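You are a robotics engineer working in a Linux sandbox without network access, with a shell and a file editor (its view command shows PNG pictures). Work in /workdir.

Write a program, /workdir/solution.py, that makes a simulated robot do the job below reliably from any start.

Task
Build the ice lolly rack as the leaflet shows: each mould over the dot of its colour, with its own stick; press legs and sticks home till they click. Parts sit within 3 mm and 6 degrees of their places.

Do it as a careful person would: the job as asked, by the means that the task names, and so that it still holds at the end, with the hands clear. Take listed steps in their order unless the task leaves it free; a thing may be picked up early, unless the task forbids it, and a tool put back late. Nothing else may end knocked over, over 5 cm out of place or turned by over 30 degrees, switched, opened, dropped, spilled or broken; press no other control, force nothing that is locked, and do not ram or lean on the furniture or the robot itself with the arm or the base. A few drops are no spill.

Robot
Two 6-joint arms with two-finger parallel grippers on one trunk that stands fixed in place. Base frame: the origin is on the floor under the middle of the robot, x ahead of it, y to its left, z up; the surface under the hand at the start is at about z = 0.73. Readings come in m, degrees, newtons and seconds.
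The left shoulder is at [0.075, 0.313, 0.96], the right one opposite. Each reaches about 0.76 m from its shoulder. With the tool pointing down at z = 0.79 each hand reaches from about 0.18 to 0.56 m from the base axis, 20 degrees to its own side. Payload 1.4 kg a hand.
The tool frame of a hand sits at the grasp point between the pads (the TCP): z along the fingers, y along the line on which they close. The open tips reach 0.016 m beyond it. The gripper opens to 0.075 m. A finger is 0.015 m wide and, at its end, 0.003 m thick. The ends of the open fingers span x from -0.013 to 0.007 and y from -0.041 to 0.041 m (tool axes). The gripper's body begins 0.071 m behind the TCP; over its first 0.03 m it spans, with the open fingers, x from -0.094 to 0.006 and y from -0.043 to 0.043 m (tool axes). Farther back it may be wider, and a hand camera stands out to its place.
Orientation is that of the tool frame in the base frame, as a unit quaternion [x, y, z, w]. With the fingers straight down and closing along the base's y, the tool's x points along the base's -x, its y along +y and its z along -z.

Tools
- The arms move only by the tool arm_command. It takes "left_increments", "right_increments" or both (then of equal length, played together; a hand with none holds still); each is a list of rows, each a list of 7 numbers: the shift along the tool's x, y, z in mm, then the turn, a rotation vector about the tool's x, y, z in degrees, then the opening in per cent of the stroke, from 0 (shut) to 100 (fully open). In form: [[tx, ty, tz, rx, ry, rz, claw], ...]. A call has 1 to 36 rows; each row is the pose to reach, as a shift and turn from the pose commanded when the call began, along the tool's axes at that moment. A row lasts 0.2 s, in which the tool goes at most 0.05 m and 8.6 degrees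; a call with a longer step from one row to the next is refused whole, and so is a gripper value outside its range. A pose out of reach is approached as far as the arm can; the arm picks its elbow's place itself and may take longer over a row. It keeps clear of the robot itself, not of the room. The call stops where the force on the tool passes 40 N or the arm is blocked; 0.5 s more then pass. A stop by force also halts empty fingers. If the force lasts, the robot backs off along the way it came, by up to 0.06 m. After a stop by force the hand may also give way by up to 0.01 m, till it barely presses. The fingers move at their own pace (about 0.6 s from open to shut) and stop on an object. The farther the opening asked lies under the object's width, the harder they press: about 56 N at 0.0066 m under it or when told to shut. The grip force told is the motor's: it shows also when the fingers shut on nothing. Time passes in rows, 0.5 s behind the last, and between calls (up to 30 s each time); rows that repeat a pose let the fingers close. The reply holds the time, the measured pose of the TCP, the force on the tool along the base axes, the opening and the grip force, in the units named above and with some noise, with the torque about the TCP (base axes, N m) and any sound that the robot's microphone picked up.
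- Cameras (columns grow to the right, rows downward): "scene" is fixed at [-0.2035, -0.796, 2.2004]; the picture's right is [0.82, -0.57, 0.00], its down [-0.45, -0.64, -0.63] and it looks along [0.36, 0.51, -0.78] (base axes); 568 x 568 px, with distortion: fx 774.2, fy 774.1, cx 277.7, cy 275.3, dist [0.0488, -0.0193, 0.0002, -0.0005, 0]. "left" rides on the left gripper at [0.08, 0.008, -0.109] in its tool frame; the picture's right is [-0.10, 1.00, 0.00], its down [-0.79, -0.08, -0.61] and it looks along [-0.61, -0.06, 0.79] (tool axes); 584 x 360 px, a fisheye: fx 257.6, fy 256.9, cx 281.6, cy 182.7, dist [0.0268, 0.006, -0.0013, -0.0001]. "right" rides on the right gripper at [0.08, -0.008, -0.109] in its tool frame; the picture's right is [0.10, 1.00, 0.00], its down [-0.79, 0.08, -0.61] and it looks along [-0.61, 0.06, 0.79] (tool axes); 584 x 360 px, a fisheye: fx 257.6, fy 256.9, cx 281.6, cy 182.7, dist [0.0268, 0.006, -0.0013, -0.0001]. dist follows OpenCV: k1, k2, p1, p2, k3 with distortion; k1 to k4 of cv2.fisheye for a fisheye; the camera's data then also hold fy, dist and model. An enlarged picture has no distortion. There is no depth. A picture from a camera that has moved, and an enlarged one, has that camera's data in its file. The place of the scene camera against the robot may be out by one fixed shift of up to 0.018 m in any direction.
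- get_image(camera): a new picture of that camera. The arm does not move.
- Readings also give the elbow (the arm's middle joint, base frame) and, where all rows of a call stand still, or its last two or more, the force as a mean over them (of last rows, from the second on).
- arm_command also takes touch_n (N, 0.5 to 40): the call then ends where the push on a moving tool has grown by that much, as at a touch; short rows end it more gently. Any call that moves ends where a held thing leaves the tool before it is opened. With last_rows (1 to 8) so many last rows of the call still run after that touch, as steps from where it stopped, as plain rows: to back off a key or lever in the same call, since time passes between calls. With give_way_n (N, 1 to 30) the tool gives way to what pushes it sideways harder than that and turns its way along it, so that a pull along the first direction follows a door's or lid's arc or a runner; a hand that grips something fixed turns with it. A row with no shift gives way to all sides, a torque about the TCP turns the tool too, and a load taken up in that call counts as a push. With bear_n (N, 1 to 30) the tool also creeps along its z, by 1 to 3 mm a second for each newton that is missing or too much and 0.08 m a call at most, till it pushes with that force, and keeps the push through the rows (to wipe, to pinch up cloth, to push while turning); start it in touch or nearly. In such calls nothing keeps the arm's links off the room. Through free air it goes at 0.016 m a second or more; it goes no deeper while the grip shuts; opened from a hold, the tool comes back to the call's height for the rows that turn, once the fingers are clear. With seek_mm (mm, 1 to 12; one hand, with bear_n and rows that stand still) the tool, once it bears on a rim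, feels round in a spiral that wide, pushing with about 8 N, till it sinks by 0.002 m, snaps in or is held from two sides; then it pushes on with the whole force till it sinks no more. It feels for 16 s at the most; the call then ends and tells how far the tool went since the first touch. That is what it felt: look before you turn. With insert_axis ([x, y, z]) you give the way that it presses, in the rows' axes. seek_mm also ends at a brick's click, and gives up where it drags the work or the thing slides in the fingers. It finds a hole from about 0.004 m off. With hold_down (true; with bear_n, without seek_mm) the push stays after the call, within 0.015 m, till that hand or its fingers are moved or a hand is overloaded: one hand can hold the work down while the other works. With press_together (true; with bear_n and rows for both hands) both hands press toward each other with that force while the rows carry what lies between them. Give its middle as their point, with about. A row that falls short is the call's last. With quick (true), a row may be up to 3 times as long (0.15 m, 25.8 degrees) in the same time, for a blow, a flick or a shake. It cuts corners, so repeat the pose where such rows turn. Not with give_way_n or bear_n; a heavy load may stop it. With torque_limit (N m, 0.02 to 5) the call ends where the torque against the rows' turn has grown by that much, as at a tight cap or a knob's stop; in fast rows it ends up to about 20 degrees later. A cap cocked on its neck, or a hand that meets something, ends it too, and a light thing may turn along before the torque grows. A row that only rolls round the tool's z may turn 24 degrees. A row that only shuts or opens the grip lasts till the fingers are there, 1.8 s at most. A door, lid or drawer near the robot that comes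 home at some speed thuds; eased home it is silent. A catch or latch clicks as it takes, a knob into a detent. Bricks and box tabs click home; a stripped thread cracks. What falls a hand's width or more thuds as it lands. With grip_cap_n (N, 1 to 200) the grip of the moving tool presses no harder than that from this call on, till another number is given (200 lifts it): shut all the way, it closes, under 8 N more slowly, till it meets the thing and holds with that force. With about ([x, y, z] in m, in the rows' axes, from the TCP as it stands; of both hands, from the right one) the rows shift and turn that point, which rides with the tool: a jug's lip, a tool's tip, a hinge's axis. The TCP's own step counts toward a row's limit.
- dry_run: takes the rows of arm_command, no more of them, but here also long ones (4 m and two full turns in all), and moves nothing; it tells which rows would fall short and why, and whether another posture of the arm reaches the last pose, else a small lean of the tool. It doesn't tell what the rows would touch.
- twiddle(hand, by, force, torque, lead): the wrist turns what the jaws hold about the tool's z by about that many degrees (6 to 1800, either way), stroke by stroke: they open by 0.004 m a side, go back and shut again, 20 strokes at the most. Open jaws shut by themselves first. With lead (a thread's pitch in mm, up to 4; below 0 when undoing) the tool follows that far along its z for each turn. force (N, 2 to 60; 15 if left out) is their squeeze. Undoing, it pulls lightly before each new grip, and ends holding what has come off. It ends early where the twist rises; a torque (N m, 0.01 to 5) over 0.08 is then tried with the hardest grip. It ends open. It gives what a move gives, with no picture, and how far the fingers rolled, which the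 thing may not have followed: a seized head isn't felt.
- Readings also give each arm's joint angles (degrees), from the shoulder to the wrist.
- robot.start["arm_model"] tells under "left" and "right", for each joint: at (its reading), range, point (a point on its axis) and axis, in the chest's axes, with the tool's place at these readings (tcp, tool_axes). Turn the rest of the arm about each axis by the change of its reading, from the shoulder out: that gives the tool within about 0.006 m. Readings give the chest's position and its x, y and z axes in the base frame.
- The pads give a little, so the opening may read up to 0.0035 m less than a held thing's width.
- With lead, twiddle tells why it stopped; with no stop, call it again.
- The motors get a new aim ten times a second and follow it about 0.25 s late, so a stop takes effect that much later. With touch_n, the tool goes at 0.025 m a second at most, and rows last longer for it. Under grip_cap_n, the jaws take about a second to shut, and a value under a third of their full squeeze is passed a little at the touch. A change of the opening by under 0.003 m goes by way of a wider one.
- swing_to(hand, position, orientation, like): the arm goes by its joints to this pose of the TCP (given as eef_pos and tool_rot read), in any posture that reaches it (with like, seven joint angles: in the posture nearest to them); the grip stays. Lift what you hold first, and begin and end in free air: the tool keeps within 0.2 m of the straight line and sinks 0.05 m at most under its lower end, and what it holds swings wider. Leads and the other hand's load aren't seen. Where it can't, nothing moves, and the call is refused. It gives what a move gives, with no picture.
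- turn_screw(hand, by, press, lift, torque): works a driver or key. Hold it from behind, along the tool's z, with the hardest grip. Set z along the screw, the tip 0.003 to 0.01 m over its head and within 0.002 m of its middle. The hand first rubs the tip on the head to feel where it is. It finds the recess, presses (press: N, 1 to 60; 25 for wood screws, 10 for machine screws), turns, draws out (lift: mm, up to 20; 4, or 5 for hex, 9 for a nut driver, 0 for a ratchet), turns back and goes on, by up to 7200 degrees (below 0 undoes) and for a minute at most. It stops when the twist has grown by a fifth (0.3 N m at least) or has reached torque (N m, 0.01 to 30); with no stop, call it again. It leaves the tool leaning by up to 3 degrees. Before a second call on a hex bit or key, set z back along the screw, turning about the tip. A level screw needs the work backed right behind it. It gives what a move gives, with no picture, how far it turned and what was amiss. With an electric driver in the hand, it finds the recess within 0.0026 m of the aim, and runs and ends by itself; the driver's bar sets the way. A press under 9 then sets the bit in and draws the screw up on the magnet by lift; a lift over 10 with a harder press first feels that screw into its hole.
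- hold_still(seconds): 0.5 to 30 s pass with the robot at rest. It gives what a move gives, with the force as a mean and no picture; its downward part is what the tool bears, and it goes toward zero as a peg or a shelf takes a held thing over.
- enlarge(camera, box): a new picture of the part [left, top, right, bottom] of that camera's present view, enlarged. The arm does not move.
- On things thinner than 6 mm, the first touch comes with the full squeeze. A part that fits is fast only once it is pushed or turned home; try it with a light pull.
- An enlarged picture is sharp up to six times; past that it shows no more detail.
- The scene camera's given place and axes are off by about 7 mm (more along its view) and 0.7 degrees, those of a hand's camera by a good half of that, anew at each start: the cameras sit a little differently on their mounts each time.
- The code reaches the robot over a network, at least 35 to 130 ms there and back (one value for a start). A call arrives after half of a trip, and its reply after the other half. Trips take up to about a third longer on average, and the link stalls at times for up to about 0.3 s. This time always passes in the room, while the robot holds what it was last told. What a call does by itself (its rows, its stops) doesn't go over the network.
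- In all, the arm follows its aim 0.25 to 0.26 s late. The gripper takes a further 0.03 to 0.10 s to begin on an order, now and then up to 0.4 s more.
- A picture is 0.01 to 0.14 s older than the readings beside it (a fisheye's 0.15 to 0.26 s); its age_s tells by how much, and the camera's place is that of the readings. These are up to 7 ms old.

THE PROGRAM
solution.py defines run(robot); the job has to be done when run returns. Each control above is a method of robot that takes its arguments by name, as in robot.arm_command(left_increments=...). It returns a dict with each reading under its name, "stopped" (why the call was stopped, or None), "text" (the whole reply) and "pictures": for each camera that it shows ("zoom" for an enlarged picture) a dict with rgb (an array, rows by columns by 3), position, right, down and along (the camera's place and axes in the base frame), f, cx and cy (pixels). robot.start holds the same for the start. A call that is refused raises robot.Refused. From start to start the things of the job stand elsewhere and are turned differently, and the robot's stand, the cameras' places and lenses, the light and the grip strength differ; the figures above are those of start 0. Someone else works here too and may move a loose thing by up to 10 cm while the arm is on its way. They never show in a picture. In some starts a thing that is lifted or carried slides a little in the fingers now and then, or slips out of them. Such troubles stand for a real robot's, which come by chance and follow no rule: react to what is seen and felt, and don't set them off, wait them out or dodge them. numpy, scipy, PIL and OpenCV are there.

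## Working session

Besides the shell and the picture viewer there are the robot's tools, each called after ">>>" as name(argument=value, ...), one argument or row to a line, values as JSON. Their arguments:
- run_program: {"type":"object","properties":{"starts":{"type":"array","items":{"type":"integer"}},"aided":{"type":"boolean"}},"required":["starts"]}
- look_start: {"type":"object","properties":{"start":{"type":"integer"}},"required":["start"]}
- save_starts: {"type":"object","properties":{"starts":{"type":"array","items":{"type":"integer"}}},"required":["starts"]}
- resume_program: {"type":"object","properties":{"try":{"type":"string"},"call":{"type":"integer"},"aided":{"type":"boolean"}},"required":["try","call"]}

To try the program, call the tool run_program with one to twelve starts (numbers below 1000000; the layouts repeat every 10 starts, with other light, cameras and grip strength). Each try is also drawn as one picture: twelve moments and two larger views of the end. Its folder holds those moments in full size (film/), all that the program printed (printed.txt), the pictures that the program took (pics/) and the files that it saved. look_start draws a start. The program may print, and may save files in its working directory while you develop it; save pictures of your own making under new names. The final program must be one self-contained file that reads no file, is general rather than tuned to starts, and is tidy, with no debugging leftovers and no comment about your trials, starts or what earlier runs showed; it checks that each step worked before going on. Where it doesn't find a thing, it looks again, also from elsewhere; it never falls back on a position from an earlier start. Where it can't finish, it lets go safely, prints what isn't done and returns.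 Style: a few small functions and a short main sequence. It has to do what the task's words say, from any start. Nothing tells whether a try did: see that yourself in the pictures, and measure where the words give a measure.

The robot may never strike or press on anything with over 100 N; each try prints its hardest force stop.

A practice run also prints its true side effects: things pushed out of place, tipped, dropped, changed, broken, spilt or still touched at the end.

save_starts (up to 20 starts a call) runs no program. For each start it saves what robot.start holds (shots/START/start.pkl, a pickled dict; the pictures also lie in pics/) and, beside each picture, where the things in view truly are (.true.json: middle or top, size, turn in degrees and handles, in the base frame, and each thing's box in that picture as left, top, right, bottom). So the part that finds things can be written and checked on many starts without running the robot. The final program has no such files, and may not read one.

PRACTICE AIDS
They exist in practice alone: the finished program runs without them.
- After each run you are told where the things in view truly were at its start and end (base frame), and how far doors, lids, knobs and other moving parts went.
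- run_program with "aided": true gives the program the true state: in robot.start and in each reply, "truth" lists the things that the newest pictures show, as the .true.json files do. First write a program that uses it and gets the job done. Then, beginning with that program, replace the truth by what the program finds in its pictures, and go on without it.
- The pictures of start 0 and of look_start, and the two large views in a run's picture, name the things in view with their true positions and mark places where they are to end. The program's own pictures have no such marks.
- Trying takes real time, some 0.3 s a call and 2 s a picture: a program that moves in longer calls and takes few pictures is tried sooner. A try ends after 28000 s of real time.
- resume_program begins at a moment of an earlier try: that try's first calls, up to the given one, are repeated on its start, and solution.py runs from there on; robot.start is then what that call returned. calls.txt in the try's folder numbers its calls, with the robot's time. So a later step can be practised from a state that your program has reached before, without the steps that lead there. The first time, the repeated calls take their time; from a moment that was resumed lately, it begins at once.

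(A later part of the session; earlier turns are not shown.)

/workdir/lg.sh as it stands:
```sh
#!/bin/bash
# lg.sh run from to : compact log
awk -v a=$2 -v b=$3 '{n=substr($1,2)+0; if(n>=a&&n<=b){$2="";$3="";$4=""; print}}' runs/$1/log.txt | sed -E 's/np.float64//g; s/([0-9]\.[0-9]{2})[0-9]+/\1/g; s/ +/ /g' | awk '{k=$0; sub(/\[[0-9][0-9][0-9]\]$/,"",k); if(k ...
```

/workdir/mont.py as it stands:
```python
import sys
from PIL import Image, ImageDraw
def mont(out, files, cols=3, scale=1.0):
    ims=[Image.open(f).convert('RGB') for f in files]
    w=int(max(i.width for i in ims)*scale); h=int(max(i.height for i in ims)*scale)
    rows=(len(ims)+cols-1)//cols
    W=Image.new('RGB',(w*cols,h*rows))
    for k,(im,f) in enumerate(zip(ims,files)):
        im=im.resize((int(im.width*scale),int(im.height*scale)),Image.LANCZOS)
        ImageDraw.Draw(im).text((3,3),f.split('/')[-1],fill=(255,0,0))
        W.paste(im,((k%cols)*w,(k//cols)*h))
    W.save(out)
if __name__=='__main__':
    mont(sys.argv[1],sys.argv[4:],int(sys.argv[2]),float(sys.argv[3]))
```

```bash
cd /workdir && python3 - <<'EOF'
import json,glob,collections
for f in sorted(glob.glob('runs/019_start*/truth.jsonl')):
    C=collections.Counter()
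    for l in open(f):
        n,T=json.loads(l)
        for t in T:
            c=t['centre']
            if t['name']=='lolly rack foot' or (t['name'] in('rack leg','rack plate','drip pan') and n>200 and c[2]<.84) or (t['name'] in ('lolly mould','lolly stick') and .8<c[2]<.85): C[t['name'],tuple(t['size']),tuple(t['foot_top_z']),t['tilt']]+=1
    print(f); 
    for k,v in sorted(C.items()):
        if v>4: print('   ',k,v)
EOF
./lg.sh 019_start23 307 366 100| grep -v inspect; ./lg.sh 019_start27 376 440 120| grep -v inspect; ./lg.sh 019_start29 300 342 100| grep -v inspect
```

```text
runs/019_start20/truth.jsonl
    ('drip pan', (0.24, 0.056, 0.023), (0.747, 0.77), 0) 31
    ('lolly rack foot', (0.304, 0.092, 0.017), (0.741, 0.758), 0) 31
    ('rack leg', (0.008, 0.056, 0.096), (0.743, 0.839), 0) 26
    ('rack leg', (0.008, 0.056, 0.096), (0.749, 0.845), 0) 19
    ('rack plate', (0.298, 0.056, 0.006), (0.753, 0.759), 0) 35
runs/019_start22/truth.jsonl
    ('drip pan', (0.24, 0.056, 0.023), (0.747, 0.77), 0) 86
    ('rack leg', (0.008, 0.056, 0.096), (0.743, 0.839), 0) 12
    ('rack leg', (0.008, 0.056, 0.096), (0.748, 0.844), 0) 154
    ('rack plate', (0.298, 0.056, 0.006), (0.741, 0.747), 180) 8
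    ('rack plate', (0.298, 0.056, 0.006), (0.753, 0.759), 0) 15
runs/019_start23/truth.jsonl
    ('drip pan', (0.24, 0.056, 0.023), (0.747, 0.77), 0) 50
    ('lolly mould', (0.03, 0.048, 0.08), (0.772, 0.852), 0) 16
    ('rack leg', (0.008, 0.056, 0.096), (0.743, 0.839), 0) 12
    ('rack leg', (0.008, 0.056, 0.096), (0.748, 0.844), 0) 38
    ('rack leg', (0.008, 0.056, 0.096), (0.749, 0.845), 0) 38
    ('rack plate', (0.298, 0.056, 0.006), (0.753, 0.759), 0) 19
    ('rack plate', (0.298, 0.056, 0.006), (0.83, 0.837), 0) 16
    ('rack plate', (0.298, 0.056, 0.006), (0.831, 0.837), 0) 11
runs/019_start24/truth.jsonl
    ('drip pan', (0.24, 0.056, 0.023), (0.741, 0.764), 0) 70
    ('rack leg', (0.008, 0.056, 0.096), (0.743, 0.839), 0) 32
    ('rack leg', (0.008, 0.056, 0.096), (0.748, 0.844), 0) 71
    ('rack leg', (0.008, 0.056, 0.096), (0.749, 0.846), 1) 51
    ('rack plate', (0.298, 0.056, 0.006), (0.753, 0.759), 0) 25
runs/019_start25/truth.jsonl
    ('drip pan', (0.24, 0.056, 0.023), (0.747, 0.77), 0) 60
    ('lolly mould', (0.03, 0.048, 0.08), (0.772, 0.852), 0) 21
    ('lolly stick', (0.028, 0.046, 0.096), (0.794, 0.893), 3) 9
    ('rack leg', (0.008, 0.056, 0.096), (0.743, 0.839), 0) 10
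    ('rack leg', (0.008, 0.056, 0.096), (0.748, 0.844), 0) 81
    ('rack leg', (0.008, 0.056, 0.096), (0.748, 0.846), 4) 9
    ('rack leg', (0.008, 0.056, 0.096), (0.748, 0.847), 4) 9
    ('rack leg', (0.008, 0.056, 0.096), (0.749, 0.845), 0) 8
    ('rack plate', (0.298, 0.056, 0.006), (0.753, 0.759), 0) 16
    ('rack plate', (0.298, 0.056, 0.006), (0.83, 0.836), 0) 29
runs/019_start26/truth.jsonl
    ('drip pan', (0.24, 0.056, 0.023), (0.747, 0.77), 0) 47
    ('lolly rack foot', (0.304, 0.092, 0.017), (0.741, 0.758), 0) 23
    ('rack leg', (0.008, 0.056, 0.096), (0.741, 0.749), 90) 32
    ('rack leg', (0.008, 0.056, 0.096), (0.743, 0.839), 0) 5
    ('rack leg', (0.008, 0.056, 0.096), (0.748, 0.844), 0) 46
    ('rack plate', (0.298, 0.056, 0.006), (0.753, 0.759), 0) 47
runs/019_start27/truth.jsonl
    ('drip pan', (0.24, 0.056, 0.023), (0.747, 0.77), 0) 49
    ('lolly mould', (0.03, 0.048, 0.08), (0.772, 0.852), 0) 11
    ('rack leg', (0.008, 0.056, 0.096), (0.743, 0.839), 0) 28
    ('rack leg', (0.008, 0.056, 0.096), (0.748, 0.844), 0) 57
    ('rack leg', (0.008, 0.056, 0.096), (0.749, 0.845), 0) 10
    ('rack plate', (0.298, 0.056, 0.006), (0.753, 0.759), 0) 31
    ('rack plate', (0.298, 0.056, 0.006), (0.83, 0.836), 0) 11
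    ('rack plate', (0.298, 0.056, 0.006), (0.83, 0.837), 0) 6
runs/019_start29/truth.jsonl
    ('drip pan', (0.24, 0.056, 0.023), (0.747, 0.77), 0) 49
    ('lolly mould', (0.03, 0.048, 0.08), (0.772, 0.852), 0) 9
    ('rack leg', (0.008, 0.056, 0.096), (0.739, 0.775), 80) 16
    ('rack leg', (0.008, 0.056, 0.096), (0.741, 0.749), 90) 16
    ('rack leg', (0.008, 0.056, 0.096), (0.743, 0.839), 0) 18
    ('rack leg', (0.008, 0.056, 0.096), (0.748, 0.844), 0) 21
    ('rack leg', (0.008, 0.056, 0.096), (0.749, 0.845), 0) 27
    ('rack plate', (0.298, 0.056, 0.006), (0.741, 0.768), 176) 16
    ('rack plate', (0.298, 0.056, 0.006), (0.753, 0.759), 0) 18
    ('rack plate', (0.298, 0.056, 0.006), (0.83, 0.837), 0) 9
    ('rack plate', (0.298, 0.056, 0.006), (0.831, 0.837), 0) 6
#307 sits leg 0.66 [-0.18 0.5 1.53 -0.16 -0.21 0.06] [033]
#307 ===== plate 0
#316 try left 0.47 [ 1. 1. 1.19 -6.51 195.2 0.52 0.74]
#321 pre-grasp 0.94 [-0.11 -0.9 -2.06 -0.41 -1.18 -0.3 ] [035]
#324 gripped [-0.26 -0.42 -0.11 -0.02 -0.21 -0.3 ] 0.05 0.05
#325 own left 0.03 pass None
#333 watch 0.83 [ 0.11 -0.09 2.59 -0.33 -0.01 -0.6 ] 0.05 [036]
#333 onto 0.71 [-2.5 1.66 1.26 -0.02 0. 0.04] [038]
#334 over [-3.5 3.47 19.51] [-6.51 -4.52 -0.27] [0.9, -1.4, -0.1]
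#335 low [-3.54 5.05 17.36] [-6.38 -5.35 -0.07] [1.2, -1.3, 3.3] heard: snap
#336 feel [ 0. -0.] [-3.61 4.21 13.07] [-5.88 -4.72 0.38] [0.3, -1.2, 2.0] heard: snap
#337 feel [ 0.7 -0.7] [-2.88 1.39 10.18] [-6.39 -4.29 0.22] [-7.9, 3.7, 1.3] heard: snapheard: pop
#338 over 2 [-6.14 3.55 24.91] [-3.02 -5.43 -0.52] [3.7, -2.1, 1.3] heard: snapheard: pop
#339 low [-5.45 -4.03 24.21] [-3.18 -5.65 -0.9 ] [-0.4, 1.2, 2.8] heard: snapheard: popheard: pop
#340 feel [0. 0.] [-4.17 -3.47 18.66] [-2.54 -5.19 -0.5 ] [0.7, -0.1, 3.8] heard: snapheard: pophear
#341 feel [0.7 0.7] [-2.04 0.21 14.57] [-1.25 -5.34 0.06] [5.3, -3.9, 1.3] heard: snapheard: pophear
#342 feel [1.4 1.4] [-0.71 9.6 4.02] [ 0.77 -4.89 0.79] [0.0, -1.4, 3.6] heard: snapheard: popheard:
#343 upright [-2.78 9.13 4.67] [ 0.58 -0.24 -0.1 ] [-3.5, 0.9, 0.1] heard: snapheard: popheard: poph
#344 relaxed [-2.84 8.03 4.71] [ 0.48 -0.25 -0.11] [-0.2, 0.2, -0.6] heard: snapheard: popheard: pop
#348 sits plate 0.15 [-0.55 1.11 -0.88 0.01 0.04 0.05] [040]
#359 find rack 0.69 [041]
#365 sits plate 0.92 [-0.59 -0.28 4.69 0.22 0.14 -0.14] [042]
#365 ===== blue mould 0
#376 sits leg 0.42 [-2.01 -0.02 1.43 -0.3 -0.32 -0.12] [047]
#376 ===== plate 0
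#385 try right 0.44 [ 1. 0. -1.15 -6.3 167.04 2.39 1.29]
#389 pre-grasp 0.93 [ 1.34 1.35 -1.75 0.23 -0.57 -0.23] [049]
#394 gripped [-0.56 -0.02 -0.72 0.06 -0.21 0.01] 0.05 0.05
#395 own right 0.02 pass None
#402 watch 0.90 [ 1.35 0.07 -0.6 -2.21 0.37 -1.17] 0.05 [050]
#402 onto 0.75 [-1.53 -1.61 -0.27 0.01 -0.03 -0.62] [052]
#403 over [-4.27 -4.57 19.44] [ 6.4 -4.66 0.35] [1.0, 0.0, 0.1]
#404 low [-3.7 -5.19 13.01] [ 6.3 -5.1 0.16] [0.0, 0.5, 0.3] heard: pop
#405 feel [0. 0.] [-2.27 -1.83 6.66] [ 6.72 -4.51 0.14] [-0.5, -1.3, 0.9] heard: pop
#406 over 2 [-6.76 -2.55 25.41] [ 3.83 -5.39 0.91] [-2.8, -2.0, 0.7] heard: pop
#407 low [-4.71 4.85 22.32] [ 3.52 -5.46 1.3 ] [3.0, 1.5, 1.5] heard: popheard: pop
#408 feel [ 0. -0.] [-3.48 -0.85 13.18] [ 1.43 -5.25 0.36] [-0.5, 0.3, 3.6] heard: popheard: pop
#409 feel [ 0.7 -0.7] [-1.31 -3.83 11.39] [ 0.7 -5.35 0.07] [-2.4, -0.5, 4.2] heard: popheard: pop
#410 feel [ 1.4 -1.4] [ 4.09 -14.05 1.95] [-1.61 -5.75 -1. ] [-1.4, 0.1, 2.3] heard: popheard: pop
#411 upright [ 1.68 -13.31 5.66] [-0.42 -0.43 0.13] [-1.1, -0.2, 0.7] heard: popheard: pop
#412 press 3 [ 1.66 -13.89 4.76] [-0.71 -0.26 0.4 ] [2.9, 2.1, 3.1] heard: popheard: pop
#413 press 5 [ 1.76 -13.62 3.23] [-0.59 -0.24 0.41] [0.4, 2.2, 4.2] heard: popheard: pop
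#414 relaxed [ 1.1 -12.42 3.27] [-0.68 -0.35 0.52] [2.4, 2.2, -1.9] heard: popheard: pop
#422 watch 0.92 [-0.26 -0.84 -0.57 0.52 -0.77 0.79] 0.05 [054]
#422 onto 0.71 [ 1.72 -1.32 0.73 0.01 -0.01 -0.39] [056]
#423 over [ 2.56 -3.86 21.32] [ 6.46 5.3 -0.23] [1.0, 0.4, -0.5]
#424 low [ 3.76 -4.93 16.47] [ 6.2 4.76 -0.19] [1.9, 1.4, 1.3]
#425 feel [-0. 0.] [ 3.73 -2.44 10.99] [6.47 4.37 0.37] [0.9, 0.7, 2.7]
#426 feel [-0.7 0.7] [3.4 2.6 9.44] [7.13 4.58 0.75] [-0.5, -0.4, 2.1]
#427 over 2 [ 8.4 -1.6 22.94] [ 2.86 4.85 -0.87] [-3.0, -2.3, 0.3]
#428 low [ 8.69 6.52 22.65] [ 2.99 4.2 -0.47] [-1.5, -2.0, 1.8]
#429 feel [-0. -0.] [ 8.57 2.3 18.41] [ 1.41 4.04 -0.58] [2.3, -0.1, 6.4] heard: snap
#430 feel [-0.7 -0.7] [ 7.94 1.96 17.91] [ 1.12 4.19 -0.58] [1.3, -0.5, 6.8] heard: snap
#431 feel [-1.4 -1.4] [ 5.41 -0.6 16.91] [ 0.73 4.44 -0.16] [-0.6, -0.3, 4.4] heard: snap
#432 feel [-2. -2.] [ 4.74 -0.24 17.01] [ 0.76 4.4 -0.01] [1.2, 1.2, 4.3] heard: snap
#433 feel [-2. 1.5] [-6.04 2.17 11.84] [0.38 5.51 1.18] [-0.4, -1.3, 1.5] heard: snapheard: pop
#434 relaxed [-2.75 2.32 8.64] [0.23 5.62 1.18] [-1.6, -1.5, -1.2] heard: snapheard: pop
#438 sits plate 0.87 [-0.11 1.79 2.2 0.43 -0.16 0.23] [058]
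#438 ===== yellow mould 0
#300 sits leg 0.68 [-0.16 -0.46 2.68 -0.01 0.09 0.48] [031]
#300 ===== plate 0
#309 try right 0.84 [ 1. 0. -0.02 0.55 155.92 -11.48 1.77]
#313 pre-grasp 0.89 [ 1.19 0.49 -0.59 0.35 0.24 -0.23] [033]
#317 gripped [-0.18 -0.11 -0.33 0.17 0.03 0.05] 0.05 0.05
#318 own right 0.06 pass None
#326 watch 0.91 [-1.09 3.13 -0.16 11.13 -0.21 -1.81] 0.05 [034]
#326 onto 0.73 [-0.35 0.39 1.44 0.01 0.01 -0.11] [036]
#327 over [-3.21 -4.34 22.35] [ 6.79 -5.27 0.01] [-0.3, 0.6, -0.5]
#328 low [-3.92 -4.93 14.32] [ 6.67 -5.05 -0.26] [-0.6, -0.6, 0.9]
#329 feel [0. 0.] [-3.28 -1.76 8.62] [ 6.82 -4.44 -0.2 ] [0.3, 0.5, 0.5]
#330 over 2 [-7.63 -4.26 24.6 ] [ 3.54 -4.96 0.55] [-1.1, 0.2, 1.1]
#331 low [-7.02 3.36 24.36] [ 3.5 -5.28 0.79] [-1.8, -1.5, 2.5] heard: pop
#332 feel [ 0. -0.] [-4.63 0.01 18.04] [ 1.78 -5.11 0.15] [-1.4, 0.3, 4.7] heard: popheard: snap
#333 feel [ 0.7 -0.7] [-2.35 -1.06 17.16] [ 1.38 -5.02 -0.26] [1.2, 1.3, 6.9] heard: popheard: snaph
#334 feel [ 1.4 -1.4] [-1.21 -1.44 16.88] [ 1.18 -5.16 -0.43] [-1.9, 0.9, 6.6] heard: popheard: snap
#335 feel [ 2. -2.] [ 3.12 -12.15 0.23] [-1.78 -5.61 -1.29] [-2.5, 0.7, 2.2] heard: popheard: snaphe
#336 upright [ -0.1 -11.46 3.81] [-0. -0.09 -0.34] [-2.1, 0.0, 0.4] heard: popheard: snapheard: snap
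#337 relaxed [ 0.14 -10.3 4.67] [ 0.3 -0.05 -0.39] [0.4, 1.7, 0.7] heard: popheard: snapheard: snap,
#341 sits plate 0.93 [ 2.02 0.03 1.66 -0.02 0.21 0.14] [038]
#341 ===== red mould 0
```

```bash
cd /workdir && ./lg.sh 019_start29 342 520 140| grep -v inspect | sed 's/heard: //g'; ./lg.sh 019_start25 386 540 140| grep -v inspect | sed 's/heard: //g'
```

```text
#349 try left 1.01 [ 0. 1. -10.73 14.36 188.94 -0.48 5.01]
#353 pre-grasp 0.83 [-1.1 -0.25 -1.59 -0.41 0.37 -0.59] [040]
#356 gripped [ 0.54 0.06 -0.18 0.13 0.12 -0.21] 0.02 0.02
#357 own left 0.19 pass None
#365 watch 0.94 [ 1.63 -0.55 -2.09 3.45 -2.86 -1.41] 0.02 [041]
#365 onto 0.88 [ 1.57 -0.75 2.06 0. 0. 0.11] [043]
#367 upright [ 0.13 -0.09 0.99] [ 0.06 0.32 -0.12] [0.4, 0.3, 0.9]
#368 press 3 [-0.53 0.56 -0.14] [-0.11 0.38 -0.02] [-1.8, 0.3, 1.5]
#369 press 5 [-0.34 0.35 -0.06] [-0.26 -0.11 -0.03] [1.7, -1.4, 4.9]
#370 relaxed [-0.66 0.63 0.61] [-0.15 0.11 -0.12] [-0.1, -0.7, 0.3]
#374 sits red mould 0.84 [-0.34 0.71 -0.34 -0.1 0.31 -0.7 ] [045]
#374 ===== red stick 0
#383 try right 2.86 [ 1. 1. 1.23 -1.55 86.65 1.83 3.58]
#387 pre-grasp 0.91 [ 1.11 1.62 -1.75 0.06 -0.17 0.29] [047]
#391 gripped [-1.35 -0.14 0.58 0.3 -0.38 -0. ] 0.04 0.04
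#392 own right 59.18 pass ((2.26), (0.00), array([ 8.05, 0. , 31.86, 0. , 163.1 , 0. ]), array([-114.09, -88.58, 106.38, -51.17, 11.53, 13.3
#403 watch 0.93 [ 0.88 0.65 -2.44 0.59 0.94 -2.78] 0.04 [048]
#406 pre-grasp 1 [ 0.95 0.02 -0.29 -0.04 -0.03 -0.41] [050]
#408 gripped [ 0.86 -0.73 0.54 0.31 -0. -0.01] 0.00 0.00
#410 own left 0.03 pass None
#417 watch 0.87 [ 2.97 -1.6 -3.3 0.07 0. -0.79] 0.00 [051]
#417 onto 0.79 [-0.62 0.49 0.24 -0. 0. -0. ] [053]
#418 over [ 25.12 -19.26 56.41] [ -7.86 -10.13 -0.11] [0.7, 0.1, 14.5]
#420 low [ 38.59 -24.84 54.62] [ -9.29 -12.95 0.44] [-0.3, 2.4, 14.5]
#421 feel [-0. 0.] [ 51.78 -25.29 49.35] [ -9.74 -15.9 1.72] [1.5, 3.6, 11.6]
#422 feel [-0.7 0.7] [ 52.85 -23.69 46.69] [ -9.59 -15.81 2.05] [3.1, 0.8, 12.3]
#423 feel [-1.4 1.4] [ 50.83 -21.7 43.95] [ -9.21 -15.17 2.16] [4.2, -0.3, 10.4]
#424 feel [-2. 2.] [-24. 24.01 -10.74] [ 1.79 1.21 -0.58] [0.2, -0.8, 0.5]
#425 upright [-26.23 26.45 -16.11] [ 1.12 0.65 -0. ] [1.3, -1.3, -0.7]
#426 press 4 [-30.97 31.71 -23.41] [1.35 1.07 0.19] [1.4, -0.6, -0.1]
#427 press 8 [-41.07 43.73 -38.73] [2.53 2.56 0.04] [1.3, -0.8, 0.1]
#428 press 12 [-59.81 62.26 -60.05] [ 3.89 4.05 -0.02] [1.6, -1.0, 0.2]
#429 press 17 [-67.2 72.37 -69.09] [ 2.04 1.34 -0.2 ] [1.2, -1.7, 9.8]
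#430 press 23 [-94.07 106.06 -94.06] [6.4 5.33 0.5 ] [0.5, 0.5, 4.4]
#431 press 30 [-108.79 116.94 -106.62] [6.5 6.16 0.46] [1.0, -2.0, -0.4]
#432 relaxed [-81.89 89.8 -90.75] [6.04 5.4 0.46] [2.6, -1.9, -1.3]
#441 watch 0.98 [ 2.76 1.29 6.79 -0.45 77.77 -0.53] 0.00 [055]
#441 onto 0 [057]
#450 find rack 0.74 [059]
#450 TROUBLE the red mould is no longer where it was
#450 ===== red stick 1
#450 own left 49.67 pass ((4.30), (0.00), array([ 5.06, 0. , -23. , 0. , -59.03, 0. ]), array([-121.32, 112.48, 239.87, -94.34, 131.34, 9.86
#458 watch 0.98 [ 1.59 2.85 2.52 1.35 -0.2 0.68] 0.00 [060]
#458 own left 49.24 pass ((4.30), (0.00), array([ 5.06, 0. , -23. , 0. , -59.03, 0. ]), array([ -94.71, 249.29, 190.64, -109.51, 102.96, -16
#466 watch 0.96 [-1.41 -0.63 -1.43 1.09 -0.76 0.59] 0.00 [062]
#469 pre-grasp 0.87 [-0.95 0.92 -1.23 0.1 0.88 1.7 ] [064]
#472 gripped [ 0.27 0.83 0.33 -0.28 0.1 -0.08] 0.00 0.00
#474 own right 62.54 pass ((2.26), (0.02), array([ 0. , 2.05, 29.58, 114.42, 114.42, -23.66]), array([-128.86, -40.37, 168.36, -45.8 , -43.9
#483 watch 0.99 [-0.66 1.75 -0.47 -0.31 -0.68 0.16] 0.00 [065]
#487 pre-grasp 0.92 [-0.34 0.13 -0.77 0.54 0.5 0.31] [067]
#492 gripped [-1.32 -5.13 0.14 0.26 -0.15 -0.2 ] 0.01 0.02
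#494 own left 0.07 pass None
#501 watch 0.90 [-0. -2.83 -0.75 -0.54 -0.11 -1.12] 0.01 [068]
#501 onto 0 [070]
#394 try left 3.56 [ 1. 0. -7.34 -46.03 116.51 -6.95 -2.36]
#399 pre-grasp 0.86 [ 1.05 2.08 -1.26 0.22 -0.18 -0.06] [043]
#402 gripped [-0.27 0. -0.11 0.23 -0.03 0.09] 0.03 0.03
#403 own left 28.69 pass ((2.93), (0.03), array([ 0. , 8.83, 21.3 , 92.88, 92.88, -50.29]), array([-137.62, -131.19, 116.32, -28.55, 15.64, 
#414 watch 0.96 [-5.54 2.57 -1.98 9.62 -0.14 2.32] 0.03 [044]
#414 own left 28.62 pass ((3.11), (0.03), array([ 0. , 8.83, 21.3 , 92.88, 92.88, -50.29]), array([-125.64, -83.7 , 117.56, 32.43, 11.1 , -1
#422 watch 0.96 [ 2.19 -0.69 -2.17 0.29 2.03 -0.23] 0.03 [046]
#426 pre-grasp 0.89 [-0.07 0.74 -0.99 -0.6 0.67 -0.14] [048]
#429 gripped [ 0. -0.56 -0.14 0.07 0.28 -0.28] 0.03 0.03
#431 own right 0.56 pass None
#438 watch 0.93 [ 0.35 -1.59 -0.25 0.61 0.83 -0.08] 0.03 [049]
#438 onto 0.88 [ 0.2 -7.72 0.04 -0.03 -0. -0.28] [051]
#440 upright [0.33 0.17 1.83] [-0.14 0.07 0.07] [1.2, 0.7, 1.4]
#441 press 3 [0.66 0.28 2.25] [ 0.14 -0.03 0.09] [1.3, -0.1, 3.5]
#442 press 5 [0.91 0.63 2.27] [ 0.01 -0.09 0.2 ] [0.7, 0.3, 4.4]
#443 relaxed [0.79 1.08 1.92] [ 0.12 -0.08 0.24] [-0.7, -1.2, 0.1]
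#447 sits green mould 0.84 [ 0.88 1.14 0.38 0.36 -0.12 0.5 ] [053]
#447 ===== green stick 0
#456 try right 3.07 [ 1. 0. -3.23 -26.97 261.77 4.94 -0.5 ]
#456 try right 3.09 [ 1. 0. -3.47 -30.3 261.65 5.95 1.4 ]
#456 try right 3.11 [ 1. 0. -17.26 -46.8 250.04 0.44 -0.01]
#461 pre-grasp 0.76 [ 0.31 1.31 -0.65 0.08 0.22 0.06] [055]
#464 gripped [0.95 0.36 0.55 0.03 0.08 0.2 ] 0.01 0.01
#465 own right 38.61 pass ((2.37), (0.00), array([ -5.72, -0. , 35.09, -173.48, -0. , 48.02]), array([-116.36, -82.62, 147.36, -24.76, -28.5
#475 watch 0.97 [-2.39 1.85 -0.56 0.12 0.96 0.31] 0.01 [056]
#478 pre-grasp 1 [-0.82 -0.19 -0.35 0.49 0.16 0.03] [058]
#481 gripped [ 0.75 0.95 0.57 -0.35 0.28 0.05] 0.00 0.00
#483 own left 0.12 pass None
#490 watch 0.89 [ 0.5 1.2 -2.99 -0.6 -0.49 -0.41] 0.00 [059]
#490 onto 0.89 [-0.49 4.03 1.7 -0. -0. 0. ] [061]
#491 over [ 4.78 3.27 17.38] [ 2.79 -4.51 -0.08] [0.4, -0.9, 0.5] snap, snap
#492 low [5.39 2.85 8.85] [ 2.54 -4.69 -0.06] [0.7, -0.5, 1.6] snap, snap
#493 feel [-0. -0.] [4. 1.27 7.97] [ 2.81 -5. 0.17] [-3.2, 4.1, 1.7] snap, snap
#494 feel [-0.7 -0.7] [ 3.1 -2.38 8.57] [ 2.44 -4.93 -0.17] [-0.3, 2.5, 3.7] snap, snappop, pop
#495 feel [-1.4 -1.4] [-3.45 -6.43 2.76] [ 1.8 -3.5 -0.53] [0.4, 1.8, 1.8] snap, snappop, popsnap
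#496 relaxed [-2.57 -4.66 3.25] [ 2.06 -3.62 -0.51] [-1.8, 2.7, -1.3] snap, snappop, popsnap
#500 sits green stick 0.60 [ 1.08 -2.08 1.15 0.1 -0.99 -0.15] [063]
#500 ===== orange mould 0
#508 try right 1.56 [ 1. 1. 5.8 14.29 227.03 2.31 1.34]
#514 pre-grasp 0.99 [ 1.15 -0.41 -2.2 -0.27 1.59 0.33] [065]
#517 gripped [0.18 0. 0.34 0.03 0.1 0.15] 0.03 0.03
#518 own right 0.45 pass None
#526 watch 0.98 [ 0.06 -0.23 -0.36 -0.38 1.58 0.64] 0.03 [066]
#526 onto 0.75 [-0.34 -4.44 -0.03 0.01 0. -0.24] [068]
#528 upright [-0.84 -1.32 0.88] [-0.5 -0.02 -0.03] [0.3, 0.7, 0.9]
#529 press 3 [-0.84 -1.26 0.87] [-0.38 -0.24 -0.16] [1.1, 1.4, 2.6]
#530 press 5 [-0.37 -0.81 0.87] [-0.03 -0.17 -0.18] [3.5, 1.6, 5.9]
#531 relaxed [-0.77 -0.65 1.22] [-0.02 0.04 0.04] [-6.4, -2.7, -0.1]
#535 sits orange mould 0.81 [-0.95 0.17 0.18 0.1 0.2 1. ] [070]
#535 ===== orange stick 0
```

```bash
cd /workdir && ./lg.sh 019_start27 439 560 140| grep -v inspect | sed 's/heard: //g'; ./lg.sh 019_start23 366 540 140| grep -v inspect | sed 's/heard: //g';  ./lg.sh 019_start26 293 540 140| grep -v inspect | sed 's/heard: //g'
```

```text
#448 try right 1.08 [ 0. 0. -6.4 14.46 166.23 2.38 0.84]
#452 pre-grasp 1 [ 0.84 -0.36 -1.11 -2.58 0.91 0.6 ] [060]
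#455 gripped [-0.11 0.69 -0.86 -0.19 0.25 0.03] 0.02 0.02
#456 own right 0.30 pass None
#463 watch 0.91 [-0.09 -0.88 -0.84 -2.36 -0.66 0.38] 0.02 [061]
#463 onto 0.87 [-1.45 0.79 2.27 0.07 -0. -0.19] [063]
#465 upright [-0.53 -0.8 1.71] [-0.37 0.49 -0.18] [1.0, 0.6, 0.3]
#466 press 3 [ 0.12 -0.71 1.43] [ 0.03 -0.06 -0.23] [1.7, 1.2, 3.6]
#467 press 5 [ 0.71 -1.51 0.98] [-0.03 -0.02 -0.28] [3.1, 3.0, 5.1]
#468 relaxed [ 0.54 -1.95 1.53] [-0.37 0.17 -0.29] [-2.0, -0.5, -0.4]
#472 sits yellow mould 0.78 [ 0.16 0.08 -0.19 -0.01 -0.04 -0.31] [065]
#472 ===== yellow stick 0
#481 try right 2.86 [ 1. 0. 1.07 -24.72 307.45 -6.5 -5.71]
#485 pre-grasp 0.93 [-0.61 -2.89 2.06 -0.52 0.18 -0.44] [067]
#487 gripped [ 0.73 0.71 1.09 -0.36 0.14 -0.14] 0.01 0.01
#488 own right 59.94 pass ((2.27), (0.02), array([ 0. , 2.05, 29.58, 114.42, 114.42, -23.66]), array([-113.59, -117.18, 298.12, -52.65, 72.9
#498 watch 0.98 [ 0.83 2.7 -1.95 9.12 -1.57 6.55] 0.01 [068]
#498 own right 59.63 pass ((2.27), (0.02), array([ 0. , 2.05, 29.58, 114.42, 114.42, -23.66]), array([-112.22, 230.65, 194.75, -67.68, 110.3
#508 watch 0.97 [-0.99 -0.97 0.55 0.14 0.62 0.74] 0.01 [070]
#511 pre-grasp 0.88 [-1.39 -1.07 -1.14 -0.04 0.23 0.61] [072]
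#516 gripped [-2.2 -1.94 0.16 1.26 0.14 1.96] 0.01 0.02
#518 own left 0.09 pass None
#529 watch 0.78 [-0.89 1.29 -0.26 0.37 -0.89 1.77] 0.01 [073]
#529 onto 0.82 [ 0.98 0.08 0.13 -0. -0. 0. ] [075]
#530 over [-1.98 0.23 12.7 ] [ 2.39 -2.41 -0.89] [0.4, -0.9, 1.0]
#531 low [-4.89 -1.07 6.72] [ 2.46 -1.41 -0.95] [1.2, -1.3, 4.2]
#532 feel [-0. -0.] [-4.69 -3.85 6.95] [ 2.18 -2.78 -0.44] [0.8, 0.3, 5.6]
#533 feel [-0.7 -0.7] [-6.03 -7.89 6.78] [ 1.61 -2.62 -0.8 ] [5.2, -3.0, 6.2]
#534 relaxed [-10.98 -10.09 6.82] [ 1.42 -1.26 -1.22] [-1.8, 0.9, -1.0]
#542 watch 0.90 [-1.55 -0.92 0.52 0.86 0.78 1.18] 0.01 [077]
#542 onto 0.79 [-4.89 -3.77 1.15 -0. -0. 0. ] [079]
#543 over [ 6.07 -19.54 55.89] [-8.18 -5.5 -0.35] [-1.4, 2.4, 14.7]
#545 low [ 3.72 -28. 41.24] [-9.71 -4.81 -1.38] [-2.4, 1.3, 9.5]
#546 feel [-0. 0.] [ -8.8 -11.93 0.87] [-5.64 -1.94 -1.11] [-2.6, 0.7, 1.1]
#372 try left 1.20 [ 0. 0. -0.63 14.64 142.17 2.84 4.19]
#377 pre-grasp 0.78 [ 1.29 -1.84 -1.25 1.92 -1.4 -0.91] [044]
#381 gripped [ 0.28 0.16 -0.1 -0.19 0. -0.05] 0.02 0.02
#382 own left 0.35 pass None
#390 watch 0.86 [ 1.6 -1.74 -2.63 -0.14 -3.63 2.52] 0.02 [045]
#390 onto 0.71 [-1.57 -1.35 4.43 -0.01 -0. -0.03] [047]
#392 upright [ 8.45 -11.76 65.16] [ 0.12 -0.62 0.01] [-1.6, 2.6, 1.0]
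#393 press 3 [ 10.34 -11.8 64.49] [ 0.18 -0.63 0.07] [-0.6, 1.6, 2.1]
#394 press 5 [ 11.13 -10.88 64.73] [ 0.34 -0.54 0.15] [0.8, -1.2, 4.8]
#395 relaxed [ 11.44 -10.66 64.83] [ 0.39 -0.76 0.08] [1.2, -0.5, 0.7]
#403 watch 0.83 [-0.55 0.58 -0.13 -0.94 4.16 -3.8 ] 0.02 [049]
#403 onto 0.58 [ 6.05 -0.03 0.44 -0.01 0.01 0.03] [051]
#405 upright [-3.38 2.67 1.59] [ 0.2 0.79 -0.01] [1.3, -1.7, 1.1]
#406 press 3 [-4.37 2.01 0.56] [-0.29 0.47 -0.05] [2.0, -2.4, 2.3]
#407 press 5 [-4.75 1.1 0.4 ] [-0.5 0.29 -0.22] [0.9, -1.2, 4.8]
#408 relaxed [-4.77 1.3 0.57] [-0.58 0.24 -0.22] [-0.7, 0.2, -1.1]
#412 sits blue mould 0.66 [-2.53 2.12 -0.84 0.2 0.26 -0.25] [053]
#412 ===== blue stick 0
#421 try right 2.99 [ 1. 1. -1.51 -24.96 337.64 -2.38 3.75]
#425 pre-grasp 0.92 [ 2.3 1.56 0.33 -0.07 0.06 1.67] [055]
#429 gripped [ 0.09 0.37 -0.33 -0.04 -0.11 -0.24] 0.01 0.01
#430 own right 54.42 pass ((2.37), (0.00), array([ -5.72, -0. , 35.09, -173.48, -0. , 48.02]), array([-171.37, 9.09, 136.48, -39.33, -95.72,
#439 watch 0.80 [ -1.14 4.74 1.59 2.07 28.87 -14.12] 0.00 [056]
#439 own right 75.18 pass ((2.37), (0.00), array([ -5.72, -0. , 35.09, -173.48, -0. , 48.02]), array([-175.14, 14.95, 182.55, -79.35, -65.68
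#449 watch 0.52 [ 4.87 -0.65 -1.55 -2.35 -1.33 -12.26] 0.00 [058]
#449 own right 74.21 pass ((2.37), (0.00), array([ -5.72, -0. , 35.09, -173.48, -0. , 48.02]), array([-113.33, 123.55, 225.98, -43.89, -88.6
#458 watch 0.40 [-1.87 -1.65 3.18 1.62 -1.79 0.43] 0.00 [060]
#458 TROUBLE the blue stick is not seen well in the hand
#458 ===== blue stick 1
#458 own right 74.21 pass ((2.37), (0.00), array([ -5.72, -0. , 35.09, -173.48, -0. , 48.02]), array([-123.54, 91.79, 204.2 , -47.03, -82.48
#467 watch 0.40 [ 7.1 -3.23 1.96 -5.42 4.53 -0.94] 0.00 [062]
#467 TROUBLE the blue stick is not seen well in the hand
#474 ===== green mould 0
#481 try left 5.28 [ 0. 0. -11.05 -18.56 175.61 0.11 0.29]
#485 pre-grasp 0.93 [ 1.88 1.27 -1.76 -1.32 0.75 -0.01] [065]
#488 gripped [-1.02 0.64 -0. -0.17 0. -0.27] 0.02 0.03
#489 own left 17.32 pass ((4.78), (0.02), array([ 3.07, -0. , -42.28, 75.06, 0. , 163.6 ]), array([-116.97, 125.06, 174.03, -81.41, -0.09, 3
#293 ===== trial red stick
#301 try right 2.65 [ 0. 0. 3.55 -22.46 315.72 6.91 6.18]
#305 pre-grasp 0.83 [-0.81 -1.06 0.91 -0.39 0.91 -3.85] [032]
#308 gripped [-1.15 0.2 -0.32 0.02 -0.16 -0.01] 0.00 0.00
#309 own right 53.09 pass ((2.13), (0.00), array([ 0.18, -0. , 23.98, -178.94, -0. , 19.53]), array([ -96.74, -150.51, 295.62, -39.33, -95.7
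#319 watch 0.94 [-0.65 1.07 -1.44 0.06 -0.16 0.36] 0.00 [033]
#322 pre-grasp 0.98 [-1.88 0.36 0.22 -0.2 0.15 -0.12] [035]
#325 gripped [ 0.23 -0.62 -0.09 -0. 0.24 0.25] 0.00 0.00
#327 own left 0.03 pass None
#327 READY
#332 ===== trial blue stick
#341 try right 2.87 [ 1. 1. -1.1 -0.86 310.05 -1.5 -0. ]
#345 pre-grasp 1 [-0.69 -0.35 0.93 -0.43 0.12 -0.88] [037]
#348 gripped [ 0.89 0.27 -0.38 -0.02 0.4 0.19] 0.04 0.04
#349 own right 70.12 pass ((2.24), (0.00), array([ 7.02, -0. , 21.71, -171.36, -0. , 55.09]), array([-129.69, 140.07, 117.16, -42.51, -95.57
#358 watch 0.87 [ 0.47 1.09 -1.95 1.79 -0.32 0.37] 0.04 [038]
#361 pre-grasp 0.79 [-2.04 -0.2 0.31 -0.14 0.81 -0.24] [040]
#365 gripped [ -4.77 -18.14 2.65 1.68 0.75 18.26] 0.02 0.00
#367 TROUBLE the fingers have missed the blue stick
#372 ===== trial purple stick
#380 try right 1.13 [ 1. 0. -0.17 -31.91 229.65 1.9 5.83]
#386 pre-grasp 1 [-0.79 -1.14 -2.4 -0.52 0.3 1.22] [042]
#388 gripped [ 0.78 -0.4 1.15 0.11 0.51 -0.19] 0.01 0.01
#389 own right 0.34 pass None
#389 READY
#394 ===== trial green stick
#401 try right 2.86 [ 1. 0. -8.24 -31.29 268.83 -3.11 -4.55]
#406 pre-grasp 0.83 [ 0.85 -0.47 -0.95 0.02 -0.08 0.13] [044]
#408 gripped [ 0.75 -0.52 0.4 0.06 -0.21 0.01] 0.01 0.01
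#409 own right 62.88 pass ((2.18), (0.00), array([ -8.48, 0. , 23.74, 0. , 159.99, 0. ]), array([-159.52, -30.36, 148.83, 8.43, -44.07, -143
#420 watch 0.96 [ 0.9 -0.03 -4.44 1.82 0.91 -0.11] 0.01 [045]
#420 own right 62.13 pass ((2.18), (0.00), array([ -8.48, 0. , 23.74, 0. , 159.99, 0. ]), array([-169.43, -124.61, 170.67, 20.92, -55.18, -1
#430 watch 1 [-1.62 -1.71 -0.4 -0.34 0.01 -0.09] 0.01 [047]
#434 pre-grasp 0.84 [ 1.12 -1.03 0.66 -0.22 -0.22 -0.27] [049]
#441 gripped [-239.95 -209.69 0.6 8.69 -14.16 37.88] 0.02 0.00
#446 TROUBLE the fingers have missed the green stick
#452 ===== trial orange stick
#459 try right 2.68 [ 1. 0. -2.77 -20.44 302.09 2.96 1.78]
#465 pre-grasp 0.91 [-0. -1.57 -0.35 -0.38 -0.01 -0.35] [051]
#468 gripped [-0.19 -0.81 -0.97 0.07 -0.09 0.32] 0.01 0.01
#469 own right 57.19 pass ((2.15), (0.00), array([ 0.18, -0. , 23.98, -178.94, -0. , 19.53]), array([-144.97, -133.45, 150.15, -17.72, 76.46
#479 watch 0.95 [ 1.51 -1.17 -1.37 -3.7 2.24 -1.72] 0.01 [052]
#482 pre-grasp 1 [-0.3 0.8 -0.36 0.49 -0.68 -0.48] [054]
#486 gripped [-13.87 -24.27 5.48 -1.99 -2.34 -3.62] 0.02 0.00
#488 TROUBLE the fingers have missed the orange stick
#496 ===== trial yellow stick
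#502 try right 1.13 [ 1. 1. -1.46 -0.23 248.4 3.13 -0.02]
#507 pre-grasp 0.91 [ 1.02 -1.07 -0.73 0.49 0.04 -0.19] [056]
#510 gripped [-0.5 1. -0.18 0. 0.08 -0.21] 0.04 0.04
#511 own right 0.52 pass None
#511 READY
```

```bash
cd /workdir && grep -E "watch" runs/019_start26/log.txt | awk '{print $1,$6,$NF}' | tr '\n' ';'; echo; grep -E "watch" runs/019_start27/log.txt | awk '{print $1,$6,$NF}' | tr '\n' ';'; python3 mont.py v/m.png 4 0.62 runs/019_start26/n0{17,18,19,20,23,24,25,26}.jpg runs/019_start27/n0{33,34,35,36,39,40,43,44}.jpg
```

```text
#166 0.7073 [003];#166 0.7073 [004];#202 0.8601 [010];#202 0.8601 [011];#236 0.426 [017];#236 0.426 [018];#243 0.4864 [019];#243 0.4864 [020];#261 0.3883 [023];#261 0.3883 [024];#269 0.5039 [025];#269 0.5039 [026];#287 0.3439 [029];#287 0.3439 [030];#319 0.942 [033];#319 0.942 [034];#358 0.8777 [038];#358 0.8777 [039];#420 0.961 [045];#420 0.961 [046];#430 1 [047];#430 1 [048];#479 0.9577 [052];#479 0.9577 [053];
#166 0.823 [003];#166 0.823 [004];#183 0.8675 [007];#183 0.8675 [008];#202 0.7532 [011];#202 0.7532 [012];#219 0.8145 [015];#219 0.8145 [016];#237 0.8921 [019];#237 0.8921 [020];#271 0.5191 [026];#322 0.4161 [033];#322 0.4161 [034];#329 0.4921 [035];#329 0.4921 [036];#346 0.4946 [039];#346 0.4946 [040];#362 0.4587 [043];#362 0.4587 [044];#402 0.9046 [050];#402 0.9046 [051];#422 0.9207 [054];#422 0.9207 [055];#463 0.913 [061];#463 0.913 [062];#498 0.9886 [068];#498 0.9886 [069];#508 0.9733 [070];#508 0.9733 [071];#529 0.7857 [073];#529 0.7857 [074];#542 0.9084 [077];#542 0.9084 [078];
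```

View /workdir/v/m.png

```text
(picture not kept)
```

```bash
cd /workdir && awk '/^## (362|363|364|365|435|436|437|438|439|440|441|483|484|485) /{p=1;print substr($0,1,200);next} /^##/{p=0} p' runs/019_start26/replies.txt | grep -vE "^(chest|head|right_|left_torque|left_elbow|left_grip|left_tool_rot|left joints allow|right joints allow|t:|left_opening)" | cut -c1-330
```

```text
## 362 arm_command {'left_increments': (15, [-3.577, 1.222, 61.56, -0.557, 0.748, 5.86, 27.333])} 
 t: 658.2
left_eef_pos: [0.2641, 0.1579, 0.8806]
left_force: [-1.2, 2.0, 2.2]
left_joint angles: [-5.9, 3.7, 0.0, 159.5, -3.4, 30.7, 60.3]
## 363 arm_command {'left_increments': (2, [2.316, -1.454, 1.974, 0.067, 1.269, 0.579, 27.333])} 
 t: 659.2
left_eef_pos: [0.2643, 0.1556, 0.8796]
left_force: [-1.4, 0.9, 0.1]
left_joint angles: [-5.4, 4.8, 0.0, 158.9, -3.5, 30.2, 60.2]
## 364 arm_command {'left_increments': (2, [0.264, -0.967, -0.468, 0.071, -0.066, 0.176, 27.333])} 
 t: 660.2
left_eef_pos: [0.2642, 0.1554, 0.8797]
left_force: [0.6, 2.5, -1.4]
left_joint angles: [-5.3, 4.8, 0.0, 158.9, -3.6, 30.2, 60.1]
## 365 arm_command {'left_increments': (2, [-0.004, -1.207, -0.45, 0.129, -0.12, 0.318, 27.333])} 
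 t: 661.2
left_eef_pos: [0.2642, 0.1555, 0.8798]
left_force: [-0.3, 0.4, -1.9]
left_joint angles: [-5.3, 4.8, 0.0, 158.8, -3.2, 30.2, 60.0]
## 435 arm_command {'left_increments': (18, [176.954, 17.709, -51.578, -6.903, 9.397, -27.116, 27.333])} 
 t: 793.8
left_eef_pos: [0.6146, 0.2874, 0.9693]
left_force: [-6.9, -0.4, -2.2]
left_joint angles: [-3.2, 38.7, 0.0, 62.1, 46.5, 61.5, -69.1]
## 436 arm_command {'left_increments': (18, [-99.781, -69.39, 25.657, 4.669, -6.146, 16.979, 27.333])} 
 t: 798.2
left_eef_pos: [0.5774, 0.1693, 0.982]
left_force: [-4.3, 0.9, -1.8]
left_joint angles: [9.6, 29.4, 0.0, 75.8, 39.5, 61.4, -75.6]
## 437 arm_command {'left_increments': (18, [-111.425, -34.537, 40.816, 4.736, -6.146, 17.008, 27.333])} 
 t: 802.4
left_eef_pos: [0.5386, 0.0522, 0.9985]
left_force: [-1.8, 1.3, -1.3]
left_joint angles: [23.4, 27.8, 0.0, 75.9, 38.7, 62.6, -82.1]
## 438 arm_command {'left_increments': (12, [-36.589, 0.865, 47.842, 1.592, -2.038, 5.69, 27.333])} 
 t: 805.4
left_eef_pos: [0.5363, -0.0049, 0.9817]
left_force: [0.2, 0.2, 1.1]
left_joint angles: [29.1, 33.5, 0.0, 71.5, 36.6, 63.6, -83.5]
## 439 arm_command {'left_increments': (2, [-3.858, 1.5, -1.212, -0.484, 0.301, 1.43, 27.333])} 
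 t: 806.4
left_eef_pos: [0.5359, -0.008, 0.9808]
left_force: [-2.2, 0.3, -1.3]
left_joint angles: [29.7, 33.3, 0.0, 72.2, 35.5, 64.6, -84.0]
## 440 arm_command {'left_increments': (2, [0.0, -0.0, 0.0, -0.0, 0.0, -0.0, 27.333])} 
 t: 807.4
left_eef_pos: [0.5359, -0.0079, 0.981]
left_force: [-0.6, -0.1, -0.8]
left_mean force: [0.82, -0.22, -0.6]
left_joint angles: [29.7, 33.3, 0.0, 72.2, 35.5, 64.6, -84.0]
## 441 arm_command {'left_increments': (2, [0.0, -0.0, 0.0, -0.0, 0.0, -0.0, 27.333])} 
 t: 808.4
left_eef_pos: [0.5359, -0.0079, 0.981]
left_force: [0.1, 0.1, -0.1]
left_mean force: [0.48, 0.03, -0.45]
left_joint angles: [29.7, 33.3, 0.0, 72.2, 35.5, 64.6, -84.0]
## 483 arm_command {'left_increments': (15, [-6.234, -10.656, 61.248, 0.087, -0.026, -0.645, 27.333])} 
 t: 908.0
left_eef_pos: [0.2579, -0.0993, 0.8948]
left_force: [0.2, 1.3, -0.3]
left_joint angles: [51.8, 15.5, 0.0, 132.6, -25.2, 68.1, 45.9]
## 484 arm_command {'left_increments': (2, [-1.354, -8.928, -0.849, 0.382, -0.441, -0.152, 27.333])} 
 t: 909.0
left_eef_pos: [0.256, -0.1036, 0.8995]
left_force: [0.6, 0.2, -1.3]
left_joint angles: [52.5, 15.1, 0.0, 132.1, -25.0, 68.8, 46.8]
## 485 arm_command {'left_increments': (2, [0.0, -0.0, 0.0, -0.0, -0.0, 0.0, 27.333])} 
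 t: 910.0
left_eef_pos: [0.2561, -0.1036, 0.8995]
left_force: [0.1, -0.6, -0.6]
left_mean force: [0.23, 0.05, -0.95]
left_joint angles: [52.5, 15.1, 0.0, 132.1, -25.0, 68.8, 46.8]
```

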